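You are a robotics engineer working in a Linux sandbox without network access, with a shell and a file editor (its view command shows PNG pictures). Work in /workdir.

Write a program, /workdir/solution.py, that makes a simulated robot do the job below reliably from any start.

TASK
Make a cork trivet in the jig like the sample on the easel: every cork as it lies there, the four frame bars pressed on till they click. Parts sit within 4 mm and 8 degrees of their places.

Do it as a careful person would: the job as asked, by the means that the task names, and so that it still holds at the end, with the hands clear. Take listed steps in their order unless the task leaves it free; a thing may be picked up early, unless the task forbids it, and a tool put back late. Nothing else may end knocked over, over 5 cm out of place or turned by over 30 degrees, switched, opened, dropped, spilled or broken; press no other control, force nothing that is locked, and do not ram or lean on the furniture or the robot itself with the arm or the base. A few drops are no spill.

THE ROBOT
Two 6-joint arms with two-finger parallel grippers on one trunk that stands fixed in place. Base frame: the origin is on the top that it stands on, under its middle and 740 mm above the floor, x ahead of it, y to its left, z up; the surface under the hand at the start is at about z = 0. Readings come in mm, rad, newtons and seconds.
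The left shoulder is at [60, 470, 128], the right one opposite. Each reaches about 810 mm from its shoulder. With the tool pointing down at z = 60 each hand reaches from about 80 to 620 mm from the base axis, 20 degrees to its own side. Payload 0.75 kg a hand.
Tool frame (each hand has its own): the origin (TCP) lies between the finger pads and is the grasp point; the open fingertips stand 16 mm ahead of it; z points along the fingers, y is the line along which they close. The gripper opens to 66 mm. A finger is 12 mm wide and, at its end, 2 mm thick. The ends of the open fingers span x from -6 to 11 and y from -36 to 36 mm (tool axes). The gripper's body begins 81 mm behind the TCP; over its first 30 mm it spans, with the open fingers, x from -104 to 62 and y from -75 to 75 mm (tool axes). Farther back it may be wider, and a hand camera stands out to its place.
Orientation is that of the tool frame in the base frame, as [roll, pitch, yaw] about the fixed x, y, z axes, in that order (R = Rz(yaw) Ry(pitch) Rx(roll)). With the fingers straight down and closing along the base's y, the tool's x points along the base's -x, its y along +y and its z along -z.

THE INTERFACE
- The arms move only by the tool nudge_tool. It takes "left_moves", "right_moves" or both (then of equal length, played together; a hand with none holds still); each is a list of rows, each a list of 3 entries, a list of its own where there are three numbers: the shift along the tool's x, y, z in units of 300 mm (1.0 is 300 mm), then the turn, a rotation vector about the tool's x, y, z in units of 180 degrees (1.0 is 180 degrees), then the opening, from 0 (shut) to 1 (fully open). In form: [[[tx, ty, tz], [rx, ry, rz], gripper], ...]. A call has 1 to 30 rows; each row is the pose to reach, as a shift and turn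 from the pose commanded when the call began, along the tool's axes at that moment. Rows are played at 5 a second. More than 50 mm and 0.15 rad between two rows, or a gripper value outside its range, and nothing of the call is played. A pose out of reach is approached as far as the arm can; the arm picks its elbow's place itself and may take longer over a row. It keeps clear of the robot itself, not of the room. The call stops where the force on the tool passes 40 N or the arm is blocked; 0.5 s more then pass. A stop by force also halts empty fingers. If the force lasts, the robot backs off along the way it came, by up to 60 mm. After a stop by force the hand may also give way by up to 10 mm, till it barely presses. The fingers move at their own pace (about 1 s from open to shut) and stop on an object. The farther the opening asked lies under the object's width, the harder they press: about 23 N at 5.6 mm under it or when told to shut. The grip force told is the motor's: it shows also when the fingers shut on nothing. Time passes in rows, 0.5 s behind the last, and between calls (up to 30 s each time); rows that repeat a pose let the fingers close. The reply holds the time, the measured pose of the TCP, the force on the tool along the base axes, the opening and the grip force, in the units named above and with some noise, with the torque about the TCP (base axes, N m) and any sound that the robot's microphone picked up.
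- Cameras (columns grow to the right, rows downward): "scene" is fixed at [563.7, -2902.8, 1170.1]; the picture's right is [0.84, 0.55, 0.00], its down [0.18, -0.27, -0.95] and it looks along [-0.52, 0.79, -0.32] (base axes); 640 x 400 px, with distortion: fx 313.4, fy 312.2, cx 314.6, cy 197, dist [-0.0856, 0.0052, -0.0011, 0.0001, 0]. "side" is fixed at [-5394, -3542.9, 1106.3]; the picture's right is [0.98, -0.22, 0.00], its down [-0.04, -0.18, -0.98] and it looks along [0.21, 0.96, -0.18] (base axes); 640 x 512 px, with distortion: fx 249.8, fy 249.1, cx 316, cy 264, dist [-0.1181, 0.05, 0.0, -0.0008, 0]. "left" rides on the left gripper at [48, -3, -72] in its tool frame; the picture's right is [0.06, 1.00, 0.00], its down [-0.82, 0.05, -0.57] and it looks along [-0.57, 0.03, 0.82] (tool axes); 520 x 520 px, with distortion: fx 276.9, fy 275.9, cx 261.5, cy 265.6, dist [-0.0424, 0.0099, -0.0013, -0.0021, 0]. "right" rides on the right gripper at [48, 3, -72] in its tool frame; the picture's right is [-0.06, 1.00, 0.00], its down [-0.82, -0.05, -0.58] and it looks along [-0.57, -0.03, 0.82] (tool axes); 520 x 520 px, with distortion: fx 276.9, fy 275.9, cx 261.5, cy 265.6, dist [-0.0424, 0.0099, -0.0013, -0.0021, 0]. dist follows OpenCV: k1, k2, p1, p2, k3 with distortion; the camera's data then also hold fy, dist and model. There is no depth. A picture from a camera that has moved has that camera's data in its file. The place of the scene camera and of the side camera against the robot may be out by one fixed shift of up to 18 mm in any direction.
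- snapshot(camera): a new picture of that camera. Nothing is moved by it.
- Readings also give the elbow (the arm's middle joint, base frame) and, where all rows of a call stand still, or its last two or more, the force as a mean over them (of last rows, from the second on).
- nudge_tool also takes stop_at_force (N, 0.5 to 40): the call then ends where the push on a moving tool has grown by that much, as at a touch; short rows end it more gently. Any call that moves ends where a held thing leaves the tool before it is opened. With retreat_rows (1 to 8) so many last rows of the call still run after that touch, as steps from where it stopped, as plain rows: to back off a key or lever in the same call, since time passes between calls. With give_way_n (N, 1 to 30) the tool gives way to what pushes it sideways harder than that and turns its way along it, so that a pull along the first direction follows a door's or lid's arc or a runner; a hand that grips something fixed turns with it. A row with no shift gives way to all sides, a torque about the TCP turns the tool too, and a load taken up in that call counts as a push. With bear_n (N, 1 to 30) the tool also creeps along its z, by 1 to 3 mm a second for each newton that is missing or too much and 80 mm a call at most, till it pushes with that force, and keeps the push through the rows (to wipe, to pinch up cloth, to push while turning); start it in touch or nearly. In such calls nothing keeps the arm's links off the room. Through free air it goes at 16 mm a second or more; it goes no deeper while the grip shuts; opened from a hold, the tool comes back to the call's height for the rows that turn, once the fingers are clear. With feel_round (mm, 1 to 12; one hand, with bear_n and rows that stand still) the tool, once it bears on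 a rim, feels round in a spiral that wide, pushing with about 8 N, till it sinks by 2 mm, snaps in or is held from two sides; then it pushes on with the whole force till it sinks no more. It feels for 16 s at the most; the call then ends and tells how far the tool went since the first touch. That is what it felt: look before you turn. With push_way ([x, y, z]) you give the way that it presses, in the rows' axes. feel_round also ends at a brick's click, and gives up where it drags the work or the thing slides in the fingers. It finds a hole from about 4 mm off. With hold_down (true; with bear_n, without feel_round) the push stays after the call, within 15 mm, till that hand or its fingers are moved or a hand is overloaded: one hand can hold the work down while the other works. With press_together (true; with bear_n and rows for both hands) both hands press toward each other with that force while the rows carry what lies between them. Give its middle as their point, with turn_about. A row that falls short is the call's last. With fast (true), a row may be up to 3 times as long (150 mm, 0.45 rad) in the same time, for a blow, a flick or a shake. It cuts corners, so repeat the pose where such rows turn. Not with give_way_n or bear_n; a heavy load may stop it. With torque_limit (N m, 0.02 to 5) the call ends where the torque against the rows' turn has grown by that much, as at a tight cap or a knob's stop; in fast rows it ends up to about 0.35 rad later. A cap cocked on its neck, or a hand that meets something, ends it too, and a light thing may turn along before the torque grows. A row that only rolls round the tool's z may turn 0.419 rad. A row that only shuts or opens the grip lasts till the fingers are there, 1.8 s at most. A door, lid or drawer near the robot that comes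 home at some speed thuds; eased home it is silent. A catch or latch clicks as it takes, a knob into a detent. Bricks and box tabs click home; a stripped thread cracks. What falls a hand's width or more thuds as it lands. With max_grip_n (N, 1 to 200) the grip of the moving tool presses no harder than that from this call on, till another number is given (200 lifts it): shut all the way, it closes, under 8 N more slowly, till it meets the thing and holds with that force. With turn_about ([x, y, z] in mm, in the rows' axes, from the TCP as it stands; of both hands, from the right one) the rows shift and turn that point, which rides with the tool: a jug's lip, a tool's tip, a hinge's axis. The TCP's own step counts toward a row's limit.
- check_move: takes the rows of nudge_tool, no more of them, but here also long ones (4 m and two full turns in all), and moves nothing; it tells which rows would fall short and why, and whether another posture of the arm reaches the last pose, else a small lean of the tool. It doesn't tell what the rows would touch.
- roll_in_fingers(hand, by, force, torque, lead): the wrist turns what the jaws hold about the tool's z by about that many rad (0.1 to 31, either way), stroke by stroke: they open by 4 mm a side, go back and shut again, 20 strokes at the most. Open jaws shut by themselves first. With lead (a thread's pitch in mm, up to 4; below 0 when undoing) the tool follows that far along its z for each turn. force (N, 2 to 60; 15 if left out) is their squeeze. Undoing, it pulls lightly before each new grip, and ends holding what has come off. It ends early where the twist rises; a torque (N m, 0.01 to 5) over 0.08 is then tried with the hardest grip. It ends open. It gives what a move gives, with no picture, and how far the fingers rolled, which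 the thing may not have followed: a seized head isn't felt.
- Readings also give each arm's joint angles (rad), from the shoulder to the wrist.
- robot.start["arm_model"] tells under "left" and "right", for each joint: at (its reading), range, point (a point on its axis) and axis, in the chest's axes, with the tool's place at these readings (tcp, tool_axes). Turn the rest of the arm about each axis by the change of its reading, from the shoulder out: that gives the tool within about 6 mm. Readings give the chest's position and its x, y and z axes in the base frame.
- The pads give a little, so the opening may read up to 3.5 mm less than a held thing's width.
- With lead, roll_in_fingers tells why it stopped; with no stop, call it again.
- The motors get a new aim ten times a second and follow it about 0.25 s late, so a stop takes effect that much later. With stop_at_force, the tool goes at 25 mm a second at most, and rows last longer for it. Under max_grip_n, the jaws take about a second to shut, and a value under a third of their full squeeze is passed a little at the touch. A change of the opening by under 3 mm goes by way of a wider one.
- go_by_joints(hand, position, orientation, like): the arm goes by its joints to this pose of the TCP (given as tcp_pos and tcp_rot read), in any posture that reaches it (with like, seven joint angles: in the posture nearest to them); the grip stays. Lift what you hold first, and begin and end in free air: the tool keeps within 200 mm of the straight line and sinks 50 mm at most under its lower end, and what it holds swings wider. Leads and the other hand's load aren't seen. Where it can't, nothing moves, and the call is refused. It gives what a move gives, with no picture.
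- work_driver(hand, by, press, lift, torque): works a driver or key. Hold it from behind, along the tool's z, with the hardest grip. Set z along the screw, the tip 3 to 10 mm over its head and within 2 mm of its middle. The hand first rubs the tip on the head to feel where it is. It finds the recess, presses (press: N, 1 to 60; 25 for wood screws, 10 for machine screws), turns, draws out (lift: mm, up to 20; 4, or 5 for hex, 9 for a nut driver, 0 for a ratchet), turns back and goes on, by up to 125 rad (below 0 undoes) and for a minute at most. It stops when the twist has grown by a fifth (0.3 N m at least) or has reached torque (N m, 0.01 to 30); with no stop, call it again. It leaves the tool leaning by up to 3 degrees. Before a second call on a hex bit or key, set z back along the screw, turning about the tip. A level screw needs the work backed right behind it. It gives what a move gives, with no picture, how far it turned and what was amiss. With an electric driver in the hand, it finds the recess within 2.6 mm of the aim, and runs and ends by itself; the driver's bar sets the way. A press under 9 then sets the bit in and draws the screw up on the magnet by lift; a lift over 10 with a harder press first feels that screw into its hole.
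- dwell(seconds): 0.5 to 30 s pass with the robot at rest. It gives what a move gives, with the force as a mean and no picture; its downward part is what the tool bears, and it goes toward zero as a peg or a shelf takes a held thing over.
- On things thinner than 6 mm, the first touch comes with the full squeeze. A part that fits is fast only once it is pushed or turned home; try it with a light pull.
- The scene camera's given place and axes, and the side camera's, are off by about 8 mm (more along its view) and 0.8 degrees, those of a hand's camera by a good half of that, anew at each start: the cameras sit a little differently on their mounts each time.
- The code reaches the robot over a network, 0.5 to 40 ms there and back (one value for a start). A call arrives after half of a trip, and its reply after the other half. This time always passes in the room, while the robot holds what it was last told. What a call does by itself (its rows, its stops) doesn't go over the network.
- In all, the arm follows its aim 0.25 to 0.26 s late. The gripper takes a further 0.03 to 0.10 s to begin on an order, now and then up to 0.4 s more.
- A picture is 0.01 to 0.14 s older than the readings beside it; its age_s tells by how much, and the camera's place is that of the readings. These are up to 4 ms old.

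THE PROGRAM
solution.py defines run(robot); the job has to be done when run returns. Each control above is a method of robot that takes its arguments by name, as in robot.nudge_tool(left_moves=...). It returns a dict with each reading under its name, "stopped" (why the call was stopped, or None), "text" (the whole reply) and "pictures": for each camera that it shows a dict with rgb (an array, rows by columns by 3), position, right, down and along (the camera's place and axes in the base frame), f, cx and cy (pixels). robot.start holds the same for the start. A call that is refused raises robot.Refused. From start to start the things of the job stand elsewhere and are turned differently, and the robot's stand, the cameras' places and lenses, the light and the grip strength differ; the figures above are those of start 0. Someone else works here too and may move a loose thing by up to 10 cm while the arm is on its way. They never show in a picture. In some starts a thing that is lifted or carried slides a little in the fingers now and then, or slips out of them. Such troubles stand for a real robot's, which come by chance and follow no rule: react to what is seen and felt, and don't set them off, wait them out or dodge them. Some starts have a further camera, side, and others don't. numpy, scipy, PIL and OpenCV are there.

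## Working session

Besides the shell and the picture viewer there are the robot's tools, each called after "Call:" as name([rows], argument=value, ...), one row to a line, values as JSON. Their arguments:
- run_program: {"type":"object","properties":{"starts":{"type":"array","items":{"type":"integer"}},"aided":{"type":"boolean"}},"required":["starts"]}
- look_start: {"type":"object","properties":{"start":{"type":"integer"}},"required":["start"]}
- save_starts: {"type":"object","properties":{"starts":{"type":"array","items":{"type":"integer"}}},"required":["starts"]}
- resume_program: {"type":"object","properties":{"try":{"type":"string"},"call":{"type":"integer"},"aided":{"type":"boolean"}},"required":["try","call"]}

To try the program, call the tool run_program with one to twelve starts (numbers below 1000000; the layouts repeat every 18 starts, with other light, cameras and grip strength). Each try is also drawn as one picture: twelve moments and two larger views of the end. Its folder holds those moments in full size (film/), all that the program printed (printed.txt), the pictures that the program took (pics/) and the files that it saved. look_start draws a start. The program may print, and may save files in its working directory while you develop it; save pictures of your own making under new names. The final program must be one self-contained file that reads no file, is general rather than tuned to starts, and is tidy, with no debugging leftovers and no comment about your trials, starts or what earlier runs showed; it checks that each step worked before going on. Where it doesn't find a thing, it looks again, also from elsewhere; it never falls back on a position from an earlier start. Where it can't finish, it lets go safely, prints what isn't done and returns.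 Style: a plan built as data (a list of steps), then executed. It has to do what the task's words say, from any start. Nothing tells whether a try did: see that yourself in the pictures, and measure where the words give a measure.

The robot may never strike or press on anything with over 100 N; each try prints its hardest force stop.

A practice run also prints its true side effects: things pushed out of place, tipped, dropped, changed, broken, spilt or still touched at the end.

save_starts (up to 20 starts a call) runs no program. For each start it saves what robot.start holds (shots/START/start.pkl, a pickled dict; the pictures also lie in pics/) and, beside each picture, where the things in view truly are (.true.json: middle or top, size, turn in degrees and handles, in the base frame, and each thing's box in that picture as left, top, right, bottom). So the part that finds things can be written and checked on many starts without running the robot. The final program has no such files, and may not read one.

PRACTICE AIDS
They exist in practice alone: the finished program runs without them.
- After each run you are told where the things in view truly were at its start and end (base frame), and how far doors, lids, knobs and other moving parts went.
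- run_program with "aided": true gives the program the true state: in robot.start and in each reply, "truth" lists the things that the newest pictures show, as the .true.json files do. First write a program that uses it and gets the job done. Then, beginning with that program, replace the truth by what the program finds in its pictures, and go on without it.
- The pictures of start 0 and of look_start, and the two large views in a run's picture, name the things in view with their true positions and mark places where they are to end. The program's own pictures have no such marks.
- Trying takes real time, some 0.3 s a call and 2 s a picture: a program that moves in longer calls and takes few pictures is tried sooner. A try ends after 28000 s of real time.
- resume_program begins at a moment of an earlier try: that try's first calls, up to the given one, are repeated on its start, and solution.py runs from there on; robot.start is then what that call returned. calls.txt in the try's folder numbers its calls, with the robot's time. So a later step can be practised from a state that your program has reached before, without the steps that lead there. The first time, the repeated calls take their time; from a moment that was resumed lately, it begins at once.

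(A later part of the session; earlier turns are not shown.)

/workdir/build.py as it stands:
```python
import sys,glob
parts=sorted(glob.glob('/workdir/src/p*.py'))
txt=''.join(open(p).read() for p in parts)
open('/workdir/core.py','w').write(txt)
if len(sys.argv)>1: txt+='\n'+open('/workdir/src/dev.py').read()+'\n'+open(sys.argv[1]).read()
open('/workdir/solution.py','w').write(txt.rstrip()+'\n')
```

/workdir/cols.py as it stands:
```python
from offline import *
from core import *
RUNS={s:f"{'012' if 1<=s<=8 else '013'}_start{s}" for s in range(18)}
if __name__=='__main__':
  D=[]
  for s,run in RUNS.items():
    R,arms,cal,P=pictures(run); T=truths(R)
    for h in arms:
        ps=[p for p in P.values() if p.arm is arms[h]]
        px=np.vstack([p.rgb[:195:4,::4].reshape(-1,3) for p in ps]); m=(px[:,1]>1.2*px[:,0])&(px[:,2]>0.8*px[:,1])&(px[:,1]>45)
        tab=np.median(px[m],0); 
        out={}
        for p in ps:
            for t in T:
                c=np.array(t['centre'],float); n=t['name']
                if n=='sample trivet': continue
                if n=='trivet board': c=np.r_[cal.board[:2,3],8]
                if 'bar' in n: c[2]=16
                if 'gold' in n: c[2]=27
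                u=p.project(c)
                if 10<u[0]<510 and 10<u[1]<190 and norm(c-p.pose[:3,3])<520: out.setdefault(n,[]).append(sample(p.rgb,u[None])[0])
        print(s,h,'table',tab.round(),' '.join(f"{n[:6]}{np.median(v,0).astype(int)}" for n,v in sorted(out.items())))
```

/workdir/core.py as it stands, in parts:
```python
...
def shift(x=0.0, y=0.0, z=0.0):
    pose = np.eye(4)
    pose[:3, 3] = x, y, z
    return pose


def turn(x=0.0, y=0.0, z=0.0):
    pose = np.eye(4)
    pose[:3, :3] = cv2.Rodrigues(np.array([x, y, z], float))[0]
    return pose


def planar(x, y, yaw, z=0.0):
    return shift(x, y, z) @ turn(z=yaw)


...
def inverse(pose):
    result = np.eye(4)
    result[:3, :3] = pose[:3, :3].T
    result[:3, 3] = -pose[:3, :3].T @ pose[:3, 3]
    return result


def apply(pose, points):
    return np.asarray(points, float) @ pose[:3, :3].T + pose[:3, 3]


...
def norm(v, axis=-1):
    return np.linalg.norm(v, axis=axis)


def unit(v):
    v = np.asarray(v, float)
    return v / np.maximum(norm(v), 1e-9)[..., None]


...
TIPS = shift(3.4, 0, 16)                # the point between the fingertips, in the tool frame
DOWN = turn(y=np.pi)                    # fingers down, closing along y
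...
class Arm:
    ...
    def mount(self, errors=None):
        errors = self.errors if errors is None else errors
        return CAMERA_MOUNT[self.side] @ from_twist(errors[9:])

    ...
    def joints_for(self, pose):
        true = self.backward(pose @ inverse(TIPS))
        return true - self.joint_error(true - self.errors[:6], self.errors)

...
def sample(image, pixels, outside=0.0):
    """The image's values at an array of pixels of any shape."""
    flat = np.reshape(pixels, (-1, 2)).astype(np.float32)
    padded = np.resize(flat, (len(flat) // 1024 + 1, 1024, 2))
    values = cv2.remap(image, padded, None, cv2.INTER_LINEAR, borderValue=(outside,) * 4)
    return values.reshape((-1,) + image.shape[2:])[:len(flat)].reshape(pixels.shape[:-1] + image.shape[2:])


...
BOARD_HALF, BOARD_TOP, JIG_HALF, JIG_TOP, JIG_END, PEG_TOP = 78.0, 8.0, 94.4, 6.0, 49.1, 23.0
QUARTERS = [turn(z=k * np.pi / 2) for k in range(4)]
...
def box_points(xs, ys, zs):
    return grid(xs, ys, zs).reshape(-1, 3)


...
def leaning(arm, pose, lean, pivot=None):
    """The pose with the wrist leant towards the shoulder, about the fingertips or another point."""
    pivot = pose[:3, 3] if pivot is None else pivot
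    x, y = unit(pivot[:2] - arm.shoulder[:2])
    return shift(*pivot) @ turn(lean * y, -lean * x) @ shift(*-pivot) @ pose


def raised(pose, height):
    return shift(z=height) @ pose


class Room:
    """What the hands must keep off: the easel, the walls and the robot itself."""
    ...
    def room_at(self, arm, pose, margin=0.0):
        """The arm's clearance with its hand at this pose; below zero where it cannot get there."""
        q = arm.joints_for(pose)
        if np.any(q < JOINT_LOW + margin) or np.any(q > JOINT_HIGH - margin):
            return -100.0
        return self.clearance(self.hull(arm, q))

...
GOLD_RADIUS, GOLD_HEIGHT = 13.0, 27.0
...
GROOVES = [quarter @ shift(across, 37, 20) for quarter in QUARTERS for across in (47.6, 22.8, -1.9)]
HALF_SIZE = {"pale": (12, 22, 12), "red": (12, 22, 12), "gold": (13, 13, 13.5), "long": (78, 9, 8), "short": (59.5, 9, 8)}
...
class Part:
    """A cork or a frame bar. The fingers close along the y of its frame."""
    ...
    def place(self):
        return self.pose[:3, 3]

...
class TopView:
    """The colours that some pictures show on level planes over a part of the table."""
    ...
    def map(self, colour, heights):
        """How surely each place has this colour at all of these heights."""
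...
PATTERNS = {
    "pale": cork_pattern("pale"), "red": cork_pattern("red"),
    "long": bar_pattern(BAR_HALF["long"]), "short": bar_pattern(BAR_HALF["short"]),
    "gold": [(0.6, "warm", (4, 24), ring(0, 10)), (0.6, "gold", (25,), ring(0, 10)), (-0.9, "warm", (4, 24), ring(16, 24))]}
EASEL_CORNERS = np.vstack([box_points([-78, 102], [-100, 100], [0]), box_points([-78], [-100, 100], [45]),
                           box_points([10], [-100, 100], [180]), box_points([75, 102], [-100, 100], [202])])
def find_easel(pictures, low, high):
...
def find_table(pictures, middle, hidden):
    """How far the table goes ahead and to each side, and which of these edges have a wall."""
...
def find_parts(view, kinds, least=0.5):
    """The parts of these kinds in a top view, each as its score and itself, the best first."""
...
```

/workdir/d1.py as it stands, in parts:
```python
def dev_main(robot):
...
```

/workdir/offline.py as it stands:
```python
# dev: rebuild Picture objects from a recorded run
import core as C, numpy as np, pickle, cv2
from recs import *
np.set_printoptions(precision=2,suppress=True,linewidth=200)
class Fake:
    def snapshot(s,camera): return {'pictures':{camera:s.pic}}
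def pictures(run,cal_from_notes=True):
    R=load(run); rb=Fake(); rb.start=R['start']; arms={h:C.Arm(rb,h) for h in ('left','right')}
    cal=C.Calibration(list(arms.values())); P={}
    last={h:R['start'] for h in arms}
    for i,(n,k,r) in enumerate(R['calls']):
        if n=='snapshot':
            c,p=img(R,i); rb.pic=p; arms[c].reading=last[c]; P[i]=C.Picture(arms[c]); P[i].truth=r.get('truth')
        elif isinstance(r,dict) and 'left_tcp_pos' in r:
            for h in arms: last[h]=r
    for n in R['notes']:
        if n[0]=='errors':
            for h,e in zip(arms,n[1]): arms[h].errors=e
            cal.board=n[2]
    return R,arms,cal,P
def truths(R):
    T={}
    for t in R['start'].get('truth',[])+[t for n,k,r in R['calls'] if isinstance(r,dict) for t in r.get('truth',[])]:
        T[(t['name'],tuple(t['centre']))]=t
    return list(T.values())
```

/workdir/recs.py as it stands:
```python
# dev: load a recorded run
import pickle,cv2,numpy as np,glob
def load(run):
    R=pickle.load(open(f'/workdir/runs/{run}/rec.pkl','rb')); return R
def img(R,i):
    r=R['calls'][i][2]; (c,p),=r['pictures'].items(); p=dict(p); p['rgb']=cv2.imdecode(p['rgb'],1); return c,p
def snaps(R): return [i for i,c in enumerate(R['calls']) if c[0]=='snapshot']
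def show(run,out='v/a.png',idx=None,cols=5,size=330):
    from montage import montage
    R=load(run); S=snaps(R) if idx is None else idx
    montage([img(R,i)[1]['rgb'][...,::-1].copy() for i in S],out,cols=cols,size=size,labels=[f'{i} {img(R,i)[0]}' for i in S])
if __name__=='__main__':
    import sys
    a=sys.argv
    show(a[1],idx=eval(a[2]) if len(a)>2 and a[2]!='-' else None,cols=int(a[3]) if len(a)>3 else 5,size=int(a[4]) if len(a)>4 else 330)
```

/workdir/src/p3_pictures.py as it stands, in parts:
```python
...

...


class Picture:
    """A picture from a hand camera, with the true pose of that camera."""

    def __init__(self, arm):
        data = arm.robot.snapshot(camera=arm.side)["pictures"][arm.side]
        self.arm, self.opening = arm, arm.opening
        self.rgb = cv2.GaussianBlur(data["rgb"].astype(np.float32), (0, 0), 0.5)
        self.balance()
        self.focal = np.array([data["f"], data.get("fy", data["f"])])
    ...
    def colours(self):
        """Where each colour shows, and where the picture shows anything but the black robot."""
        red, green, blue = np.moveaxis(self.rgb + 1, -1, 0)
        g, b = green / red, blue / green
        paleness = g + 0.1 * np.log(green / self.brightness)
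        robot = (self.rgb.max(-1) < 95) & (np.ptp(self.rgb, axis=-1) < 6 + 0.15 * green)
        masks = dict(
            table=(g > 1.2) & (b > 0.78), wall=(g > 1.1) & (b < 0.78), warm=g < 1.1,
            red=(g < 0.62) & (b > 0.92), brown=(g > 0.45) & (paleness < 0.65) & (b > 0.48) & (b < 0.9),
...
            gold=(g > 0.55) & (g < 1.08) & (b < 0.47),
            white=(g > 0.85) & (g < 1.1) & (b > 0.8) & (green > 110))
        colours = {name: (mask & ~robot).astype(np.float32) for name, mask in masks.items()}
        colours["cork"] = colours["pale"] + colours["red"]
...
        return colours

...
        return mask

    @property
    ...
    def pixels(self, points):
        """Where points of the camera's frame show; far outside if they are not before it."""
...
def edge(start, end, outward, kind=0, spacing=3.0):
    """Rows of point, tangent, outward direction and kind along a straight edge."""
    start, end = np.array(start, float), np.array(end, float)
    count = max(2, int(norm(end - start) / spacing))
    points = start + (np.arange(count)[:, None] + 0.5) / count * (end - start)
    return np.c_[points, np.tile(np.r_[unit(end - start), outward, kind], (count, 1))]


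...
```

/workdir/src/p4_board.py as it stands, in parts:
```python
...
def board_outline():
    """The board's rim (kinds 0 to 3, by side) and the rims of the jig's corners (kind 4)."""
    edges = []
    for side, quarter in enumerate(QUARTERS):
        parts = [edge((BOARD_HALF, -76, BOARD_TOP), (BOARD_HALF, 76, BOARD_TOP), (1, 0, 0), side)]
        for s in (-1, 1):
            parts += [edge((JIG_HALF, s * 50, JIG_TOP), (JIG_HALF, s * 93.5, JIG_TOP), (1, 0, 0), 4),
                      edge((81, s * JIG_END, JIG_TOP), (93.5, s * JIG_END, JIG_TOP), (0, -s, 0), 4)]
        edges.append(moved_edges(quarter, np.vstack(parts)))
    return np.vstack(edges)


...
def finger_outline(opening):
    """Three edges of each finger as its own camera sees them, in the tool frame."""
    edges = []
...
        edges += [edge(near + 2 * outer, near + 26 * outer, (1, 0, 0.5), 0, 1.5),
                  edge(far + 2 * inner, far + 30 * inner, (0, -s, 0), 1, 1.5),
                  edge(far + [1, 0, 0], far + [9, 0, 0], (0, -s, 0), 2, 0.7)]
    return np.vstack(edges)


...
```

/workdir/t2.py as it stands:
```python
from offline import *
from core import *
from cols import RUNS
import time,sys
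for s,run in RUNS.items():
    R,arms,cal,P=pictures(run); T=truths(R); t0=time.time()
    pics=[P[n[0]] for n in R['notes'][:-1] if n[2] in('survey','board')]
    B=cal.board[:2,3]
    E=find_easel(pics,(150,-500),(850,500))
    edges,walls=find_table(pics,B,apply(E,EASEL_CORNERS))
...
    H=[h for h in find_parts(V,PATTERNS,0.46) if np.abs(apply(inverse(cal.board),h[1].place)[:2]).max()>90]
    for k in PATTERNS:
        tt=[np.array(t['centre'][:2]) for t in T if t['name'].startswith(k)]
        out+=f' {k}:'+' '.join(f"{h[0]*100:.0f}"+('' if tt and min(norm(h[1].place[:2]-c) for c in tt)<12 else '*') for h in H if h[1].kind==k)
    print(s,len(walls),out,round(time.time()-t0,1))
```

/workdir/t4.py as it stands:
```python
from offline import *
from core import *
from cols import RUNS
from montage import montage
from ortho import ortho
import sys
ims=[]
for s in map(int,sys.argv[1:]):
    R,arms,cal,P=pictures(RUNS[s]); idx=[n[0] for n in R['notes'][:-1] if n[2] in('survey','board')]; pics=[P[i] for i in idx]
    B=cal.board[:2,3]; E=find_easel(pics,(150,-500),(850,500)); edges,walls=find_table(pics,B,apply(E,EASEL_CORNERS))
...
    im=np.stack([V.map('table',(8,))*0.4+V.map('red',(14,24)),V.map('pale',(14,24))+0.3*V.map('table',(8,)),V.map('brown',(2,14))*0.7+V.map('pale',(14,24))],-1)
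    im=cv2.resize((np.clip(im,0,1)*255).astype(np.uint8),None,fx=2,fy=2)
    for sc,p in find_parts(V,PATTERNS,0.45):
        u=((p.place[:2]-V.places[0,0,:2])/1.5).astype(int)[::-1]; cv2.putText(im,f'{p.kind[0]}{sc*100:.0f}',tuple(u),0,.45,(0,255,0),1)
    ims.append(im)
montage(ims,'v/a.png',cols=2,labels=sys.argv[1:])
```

View /workdir/v/a.png

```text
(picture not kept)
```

```bash
cd /workdir && python - <<'E'
p='/workdir/src/p3_pictures.py'; s=open(p).read()
s=s.replace('''pale=(paleness > 0.65) & (g < 1.08) & (b > 0.47) & (b < 0.74), gold''','''pale=(paleness > 0.65) & (g < 1.12) & (b > 0.47) & (b < 0.74 + 0.004 * np.maximum(green - 215, 0)),
            gold''')
s=s.replace('''        colours["seen"] = 1 - cv2.dilate(cv2.erode(robot.astype(np.float32), np.ones((5, 5))), np.ones((9, 9)))
        return colours
''','''        robot = np.maximum(cv2.erode(robot.astype(np.float32), np.ones((5, 5))), self.fingers())
        colours["seen"] = 1 - cv2.dilate(robot, np.ones((9, 9)))
        return colours

    def fingers(self):
        """A mask of the two wedges that the fingers take up."""
        mask = np.zeros(self.rgb.shape[:2], np.float32)
        for near, far, outer, inner in finger_corners(self.opening):
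            a, b, c, d = self.pixels(apply(inverse(self.arm.mount()), [near + 30 * outer, near, far, far + 30 * inner]))
            corners = [b + 900 * unit(a - b), b, c, c + 900 * unit(d - c)]
            cv2.fillConvexPoly(mask, np.array(corners, np.int32), 1)
        return mask
''')
s=s.replace('''class Picture:''','''def finger_corners(opening):
    """For each finger, two corners of its tip and the edges that run up from them (tool frame)."""
    return [(*apply(TIPS, [[5, s * (0.505 * opening + 1.9), 0], [-5, s * 0.505 * opening, 0]]),
             np.array([0.2, s * 0.43, -1]), np.array([-0.36, s * 0.1, -1])) for s in (-1, 1)]


class Picture:''')
open(p,'w').write(s)
p='/workdir/src/p4_board.py'; s=open(p).read()
old=s[s.index("    for s in (-1, 1):\n        near, far = apply(TIPS"):s.index("        edges += [edge(near + 2 * outer")]
s=s.replace(old,"    for s, (near, far, outer, inner) in zip((-1, 1), finger_corners(opening)):\n")
open(p,'w').write(s)
E
python build.py && sed -i 's/V=TopView(pics,(-80,-edges\[2\]\[1\]),(edges\[0\]\[1\],edges\[1\]\[1\])/V=TopView(pics,(-80,-edges[2][1]+20),(edges[0][1],edges[1][1])/; s/find_parts(V,PATTERNS,0.35)/find_parts(V,PATTERNS,0.46)/' t2.py t4.py && python t2.py
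```

```text
0 2  pale:82 80 80 79 79 78 77 77 red:87 86 84 83 long:75 69 short:80 71 gold:101 4.7
1 2  pale:82 80 79 78 75 69 68 65 red:89 88 87 86 long:79 77 short:74 64* gold:89 4.5
2 2  pale:80 79 79 79 78 78 77 75 red:87 87 85 85 long:82 79 short:66* 62 gold:83 4.3
3 2  pale:83 83 82 82 81 81 81 81 red:89 88 87 86 long:82 82 short:77* 67 gold:81 4.6
4 2  pale:81 81 80 78 77* 76 76 74* red:87 87 86 85 long:77 75 short:64 57* gold:88 4.5
5 2  pale:80 78 78 74 74 72 72 69 red:89 87 86 85 long:83 74 short:76 74 gold:102 4.5
6 2  pale:86 81 81 80 80 78 75 69 red:87 86 84 83 long:81 81 short:85 82* 49* gold:107 4.5
7 2  pale:83 81 80 78 76 73 71 70 red:89 87 87 87 long:84 65 short:77* 63 59* gold:94 4.4
8 2  pale:83 82 82 81 80 79 79 79 red:85 85 84 83 long:75 73 short:81 68 gold:86 4.3
9 2  pale:85 85 84 83 83 82 82 82 red:86 85 84 83 long:84 84 short:80 78 gold:98 4.2
10 2  pale:86 84 82 82 82 81 79 77 red:87 85 85 84 long:82 80 short:78 63 48* gold:95 4.3
11 2  pale:86 85 84 82 82 82 81 81 red:86 85 83 83 long:81 75 short:71 71 gold:96 4.3
12 2  pale:84 84 84 83 83 83 83 80 red:88 87 86 85 long:85 81 short:70 60 gold:90 4.0
13 2  pale:85 84 84 84 83 82 79 78 red:85 84 84 84 long:79 76 short:83 79 gold:101 4.3
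14 2  pale:84 84 83 82 81 78 77 75 red:87 86 85 84 long:77 72 short:67 62 gold:89 4.3
15 2  pale:82 81 79 79 78 74* 73 72 red:87 86 86 85 long:78 74 short:83 79 gold:103 4.3
16 2  pale:81 81 79 77 75 74 72 67 red:89 88 88 87 long:80 67 short:79 71 gold:91 4.3
17 2  pale:82 81 80 79 79 78 76 75 red:88 88 88 88 long:82 60 short:82* 73 47* gold:92 4.2
```

```bash
cd /workdir && cat > build.py <<'E'
import sys,glob
parts=sorted(glob.glob('/workdir/src/p*.py'))
txt=''.join(open(p).read() for p in parts)
if len(sys.argv)>1 and sys.argv[1]=='final':
    txt=''.join(l for l in txt.splitlines(True) if not l.rstrip().endswith('# dev'))
else:
    open('/workdir/core.py','w').write(txt+'\ndef LOG(*a,**k): pass\ndef NOTE(*a,**k): pass\n')
    txt+='\nmain_run=globals().get("run")\n'+open('/workdir/src/dev.py').read()
    txt+='\n'+(open(sys.argv[1]).read() if len(sys.argv)>1 else 'def dev_main(robot): main_run(robot)\n')
open('/workdir/solution.py','w').write(txt.rstrip()+'\n')
E
cat > src/dev.py <<'E'
# ---- development only
import pickle as _pickle, traceback as _tb, time as _time
class Recorder:
    def __init__(s,robot): s._r=robot; s.start=robot.start; s.Refused=robot.Refused; s.calls=[]; s.notes=[]; s.log=[]; s.truth=robot.start.get('truth'); s.clock=0
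    def __getattr__(s,name):
        def call(**kw):
            try: r=getattr(s._r,name)(**kw)
            except s.Refused as e: s.calls.append((name,kw,('refused',str(e)))); LOG('REFUSED',name,str(e)[:200]); raise
            keep={k:v for k,v in r.items() if k!='pictures'}
            keep['pictures']={c:{a:(b if a!='rgb' else cv2.imencode('.png',b)[1]) for a,b in p.items()} for c,p in r.get('pictures',{}).items()}
            s.calls.append((name,kw,keep)); s.truth=r.get('truth',s.truth); s.clock=r.get('clock',s.clock)
            if r.get('stopped'): LOG('STOPPED',r['stopped'][:200])
            for l in (r.get('text') or '').splitlines():
                if any(w in l for w in ('sound','heard','leant','click','thud')): LOG('TEXT',l[:200])
            return r
        return call
    def save(s):
        _pickle.dump(dict(start={k:v for k,v in s.start.items() if k!='pictures'},calls=s.calls,notes=s.notes),open('rec.pkl','wb'))
        open('log.txt','w').write('\n'.join(s.log)+'\n')
def LOG(*a):
    REC.log.append(f'[{len(REC.calls)-1} {REC.clock:.0f}s] '+' '.join(f'{x:.2f}' if isinstance(x,(float,np.floating)) else str(x) for x in a))
def NOTE(tag,**k): REC.notes.append(dict(call=len(REC.calls)-1,tag=tag,**k))
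def run(robot):
    global REC
    REC=Recorder(robot); np.set_printoptions(precision=2,suppress=True,linewidth=200); t=_time.time()
    try: dev_main(REC)
    except Exception: print(_tb.format_exc()[-1200:])
    finally: LOG('real',_time.time()-t,'cpu',_time.process_time()); REC.save()
E
cat > src/p8_plans.py <<'E'
# ---------------------------------------------------------------------------- choosing grips

CORKS, BARS = ("pale", "red"), ("long", "short")
HOVER = 48.0
TILTS = (0, 0.15, -0.15, 0.3, -0.3, 0.45, -0.45, 0.6, -0.6)
HALF_TURNS = (np.eye(4), turn(z=np.pi))
# A bar is held near its top and off its middle, where a cork's round side leaves room for a finger.
BAR_GRIP = shift(-30, 0, 2.5)
BAR_PLACES = [quarter @ shift(69, 0, 16) @ turn(z=-np.pi / 2) for quarter in QUARTERS]
GOLD_PLACE = planar(0, 0, np.pi / 4, BOARD_TOP + GOLD_HEIGHT / 2)


@dataclass
class Move:
    """How one arm takes a part to a goal: the hand's pose on the part, and the part's goal."""
    cost: float
    arm: Arm
    part: Part
    grip: np.ndarray
    goal: np.ndarray
    final: bool


def alike(kind, pose, turns):
    """The poses in which a part looks the same as in this one."""
    rolls = TILTS if kind in CORKS else (0,)
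    return [pose @ spin @ turn(y=roll) for spin in turns for roll in rolls]


def ways_to_lie(kind, pose):
    return alike(kind, pose, [turn(z=k * np.pi / 8) for k in range(16)] if kind == "gold" else HALF_TURNS)


def ways_to_sit(kind, pose):
    return alike(kind, pose, QUARTERS if kind == "gold" else HALF_TURNS if kind in CORKS else HALF_TURNS[:1])


def grips(kind, final):
    """The fingertips' poses in a part's frame."""
    if kind in CORKS:
        return [DOWN @ shift(z=3)]
    places = [shift(z=4)] if kind == "gold" else [BAR_GRIP] if final else [shift(x) for x in (0, -35, 35)]
    return [place @ DOWN @ turn(y=tilt) for place in places for tilt in TILTS]


class Planner:
    """Finds the arm and the grip for a move, and a spot to stop at where one move will not do."""

    def __init__(self, room):
        self.room = room

    def effort(self, arm, pose):
        """How awkward it is to come down on this pose of the hand; infinite where it cannot be done."""
        room = self.room.room_at(arm, pose, 0.02)
        if room > 6:
            room = min(room, self.room.room_at(arm, raised(pose, HOVER), 0.02))
        if room <= 6:
            return np.inf
        q = arm.joints_for(pose)
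        return 4 * (1 + pose[2, 2]) + max(0, 1 - room / 25) + 1.5 * max(0, 1 - q[2]) + 0.03 * abs(q[5])

    def easiest(self, arm, poses, grip):
        efforts = [self.effort(arm, pose @ grip) for pose in poses]
        return min(efforts), poses[int(np.argmin(efforts))]

    def direct(self, part, goal, final, arms=None):
        """The best single move, or None."""
        goals = ways_to_sit(part.kind, goal) if final else alike(part.kind, goal, HALF_TURNS)
        moves = []
        for arm in arms or self.room.arms:
            for grip in grips(part.kind, final):
                to_put, sitting = self.easiest(arm, goals, grip)
                if np.isfinite(to_put):
                    to_take, lying = self.easiest(arm, ways_to_lie(part.kind, part.pose), grip)
                    moves.append(Move(to_take + to_put, arm, part, inverse(part.pose) @ lying @ grip, sitting, final))
        return min((move for move in moves if np.isfinite(move.cost)), key=lambda move: move.cost, default=None)

    def fetch(self, part, spot, arms):
        """A move to a spot on the table, with the hand leaning sideways if the part is far out."""
        move = self.direct(part, spot, False, arms)
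        for lean, arm, lying in itertools.product((0.12, -0.12, 0.24, -0.24, 0.36, 0.48), arms, HALF_TURNS):
            if move is not None:
                break
            grip = grips(part.kind, False)[0]
            hand = leaning(arm, part.pose @ lying @ grip, lean)
            to_put, sitting = self.easiest(arm, alike(part.kind, spot, HALF_TURNS), grip)
            cost = self.effort(arm, hand) + to_put
            if np.isfinite(cost):
                move = Move(cost, arm, part, inverse(part.pose) @ hand, sitting, False)
        return move

    def first_move(self, part, goal, spots):
        """The move that takes a part to its goal or, failing that, to a spot from which it can get there."""
        move = self.direct(part, goal, True)
        if move is not None and move.cost < 2.0:
            return move
        takers = [arm for arm in self.room.arms if norm(arm.shoulder[:2] - part.place[:2]) < 690]
        putters = [arm for arm in self.room.arms
                   if any(np.isfinite(self.easiest(arm, ways_to_sit(part.kind, goal), grip)[0])
                          for grip in grips(part.kind, True))]

        def awkwardness(spot):
            reach = [min(abs(norm(arm.shoulder[:2] - spot[:2, 3]) - 420) for arm in arms) for arms in (takers, putters)]
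            return 3 * max(reach) + norm(spot[:2, 3] - part.place[:2]) + norm(spot[:2, 3] - goal[:2, 3])

        options = [] if move is None else [(move.cost - 1.0, move)]
        for spot in sorted(spots, key=awkwardness)[:150] if takers and putters else []:
            if min(self.effort(arm, spot @ half @ DOWN) for arm in putters for half in HALF_TURNS) < 1:
                onward = self.direct(Part(part.kind, spot), goal, True, putters)
                first = onward and self.fetch(part, spot, takers)
                if first:
                    options.append((first.cost + onward.cost, first))
                if len(options) >= 5:
                    break
        return min(options, key=lambda option: option[0], default=(0, None))[1]


E
cat > t5.py <<'E'
from offline import *
from core import *
from cols import RUNS
import time,sys
def free_spots(kind,view,room):
    free=(view.map('table',(0,))>0.6).astype(np.uint8); dist=cv2.distanceTransform(free,cv2.DIST_L2,3)*view.step
    out=[]; hx,hy,_=HALF_SIZE[kind]
    for x in range(60,520,24):
        for y in range(-400,401,24):
            for yaw in np.radians([0,45,90,135]):
                pose=planar(x,y,yaw,HALF_SIZE[kind][2])
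                pts=apply(pose,box_points(np.linspace(-hx,hx,5),[-hy,hy],[0]))
                if sample(dist,((pts[:,:2]-view.places[0,0,:2])/view.step)[:,::-1]).min()>24: out.append(pose)
    return out
for s in (map(int,sys.argv[1:]) if sys.argv[1:] else RUNS):
    run=RUNS[s]
    R,arms,cal,P=pictures(run); t0=time.time()
    pics=[P[n[0]] for n in R['notes'][:-1] if n[2] in('survey','board')]
    B=cal.board[:2,3]; room=Room(list(arms.values()))
    room.easel=E=find_easel(pics,(150,-500),(850,500))
    edges,room.walls=find_table(pics,B,apply(E,EASEL_CORNERS))
    V=TopView(pics,(-80,-edges[2][1]+20),(edges[0][1],edges[1][1]),3,apply(E,EASEL_CORNERS)); out=''
    H=[h[1] for h in find_parts(V,PATTERNS,0.52) if np.abs(apply(inverse(cal.board),h[1].place)[:2]).max()>90]
    pl=Planner(room)
    steps=[('red' if k%3==1 else 'pale',g) for k,g in enumerate(GROOVES)]+[('gold',GOLD_PLACE)]+[(BARS[k%2],b) for k,b in enumerate(BAR_PLACES)]
    for kind,g in steps:
        part=[p for p in H if p.kind==kind][0]; H.remove(part); t=time.time()
        m=pl.direct(part,cal.board@g,True)
        if m is None or m.cost>=2:
            m=pl.first_move(part,cal.board@g,free_spots(kind,V,room))
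        if m is None: out+=f' {kind[0]}NONE{part.place[:2].round()}'
        else: out+=f" {kind[0]}{m.arm.side[0].upper()}{m.cost:.1f}"+('' if m.final else f'>({m.goal[0,3]:.0f},{m.goal[1,3]:.0f})')
    print(s,B.round(),out,round(time.time()-t0,1),flush=True)
E
python build.py && python t5.py
```

```text
0 [317. -51.]  pL0.2 rR0.1 pL0.1 pL0.1 rR0.1 pL0.1 pL0.7 rR0.1 pL1.1 pL0.6 rR0.1 pL0.4 gR0.0 lL0.4 sR0.0 lL0.2 sR1.0>(396,-208) 5.9
1 [267.  48.]  pL0.1 rR0.7 pL0.0 pL0.0 rR0.1 pL0.0 pL0.1 rR0.0 pL0.1 pL0.0 rR0.1 pL0.0 gR0.1 lL0.4 sR0.8>(132,104) lL0.1 sR0.2 5.2
2 [270.  50.]  pL0.1 rR1.0 pL0.0 pL0.0 rR0.1 pL0.0 pL0.1 rR0.1 pL0.1 pL0.1 rR0.1 pL0.0 gR0.1 lL0.1 sR0.4>(108,104) lL0.5 sR0.1 5.3
3 [321.  96.]  pL0.1 rL0.9 pL0.0 pL0.0 rR0.5 pL0.1 pL0.1 rR0.4 pL0.2 pL0.0 rR0.5 pL0.2 gL0.4 lL0.4 sR0.0>(156,-16) lL0.1 sR0.3 5.6
4 [320.  57.]  pL0.1 rR0.1>(156,-40) pL0.0 pL0.0 rR0.2 pL0.0 pL0.0 rR0.1 pL0.0 pL0.3 rR0.5 pL0.1 gL0.0 lL1.1 sR0.0>(180,-64) lL0.1 sR0.1 5.9
5 [320.  51.]  pL0.1 rR0.0>(180,56) pL0.1 pL0.0 rR0.2 pL0.0 pL0.1 rR0.1 pL0.0 pL0.1 rR0.2 pL0.0 gR0.2 lL0.0 sR0.1>(180,8) lL0.1 sR0.1 5.9
6 [315.  50.]  pL0.0 rR0.1>(180,8) pL0.0 pL0.0 rR0.2 pL0.0 pL0.0 rR0.1 pL0.0 pL0.1 rR0.1 pL0.0 gR0.2 lL0.1 sR0.0>(180,56) lL0.3 sR0.1 5.7
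7 [322.  96.]  pL0.1 rR0.0>(204,-16) pL0.0 pL0.0 rR0.5 pL0.0 pL0.0 rR0.4 pL0.0 pL0.0 rR0.5 pL0.0 gR0.6 lL0.6 sR0.6>(180,8) lL0.1 sR0.3 5.8
8 [268.   2.]  pL0.1 rR0.1 pL0.1 pL0.0 rR0.0 pL0.0 pL0.2 rR0.0 pL0.1 pL0.1 rR0.0 pL0.0 gR0.0 lL0.0 sR0.9 lL0.1 sR0.1 4.9
9 [322.  48.]  pL0.1 rR0.1>(180,8) pL0.0 pL0.0 rR0.2 pL0.0 pL0.0 rR0.1 pL0.0 pL0.1 rR0.1 pL0.0 gR1.1 lNONE[433. 328.] sR0.1>(180,-16) lL1.6>(180,56) sR0.1 6.5
10 [319. -50.]  pL0.2 rR0.0 pL0.1 pL0.0 rR0.0 pL0.1 pL0.7 rR0.0 pL1.1 pL0.6 rR0.0 pL0.2 gR0.0 lL0.8 sR0.1 lL1.0>(180,56) sR0.1 5.6
11 [321. -51.]  pL0.2 rR0.1 pL0.1 pL0.0 rR0.0 pL0.1 pL0.7 rR0.1 pL1.1 pL0.6 rR0.0 pL0.3 gR0.1 lL1.0 sR0.1 lL0.2 sR0.4 5.0
12 [214.   1.]  pL0.1 rR0.1 pL0.1 pL0.0 rR0.1 pL0.0 pL0.1 rR0.1 pL0.1 pL0.1 rR0.1 pL0.0 gR0.4 lL0.5 sR0.1 lL2.3>(60,-184) sR0.1 7.0
13 [322.  52.]  pL0.0 rR0.0>(180,8) pL0.0 pL0.0 rR0.2 pL0.0 pL0.0 rR0.0 pL0.0 pL0.1 rR0.2 pL0.0 gR0.5 lL0.0 sR0.0>(180,56) lL0.1 sR0.1 5.7
14 [317.   0.]  pL0.1 rR0.3 pL0.1 pL0.0 rR0.0 pL0.0 pL0.1 rR0.1 pL0.2 pL0.2 rR0.1 pL0.1 gR0.0 lL0.1 sR0.7 lL0.7 sR0.1 4.8
15 [312.  51.]  pL0.0 rR0.1>(180,8) pL0.0 pL0.0 rR0.2 pL0.0 pL0.0 rR0.1 pL0.0 pL0.1 rR0.2 pL0.0 gR0.2 lL0.0 sR0.0>(180,-16) lL0.2>(180,56) sR0.1 6.2
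16 [318. 100.]  pL0.1 rL0.8 pL0.1 pL0.0 rR0.5 pL0.0 pL0.1 rR0.4 pL0.0 pL0.0 rL0.3 pL0.0 gR0.7 lL0.9 sR0.5>(180,8) lL0.4 sR0.3 5.6
17 [271.  -3.]  pL0.1 rR0.1 pL0.1 pL0.0 rR0.0 pL0.0 pL0.1 rR0.1 pL0.1 pL0.1 rR0.1 pL0.0 gR0.0 lL0.1 sR0.8>(372,-160) lL0.1 sR0.1 5.5
```

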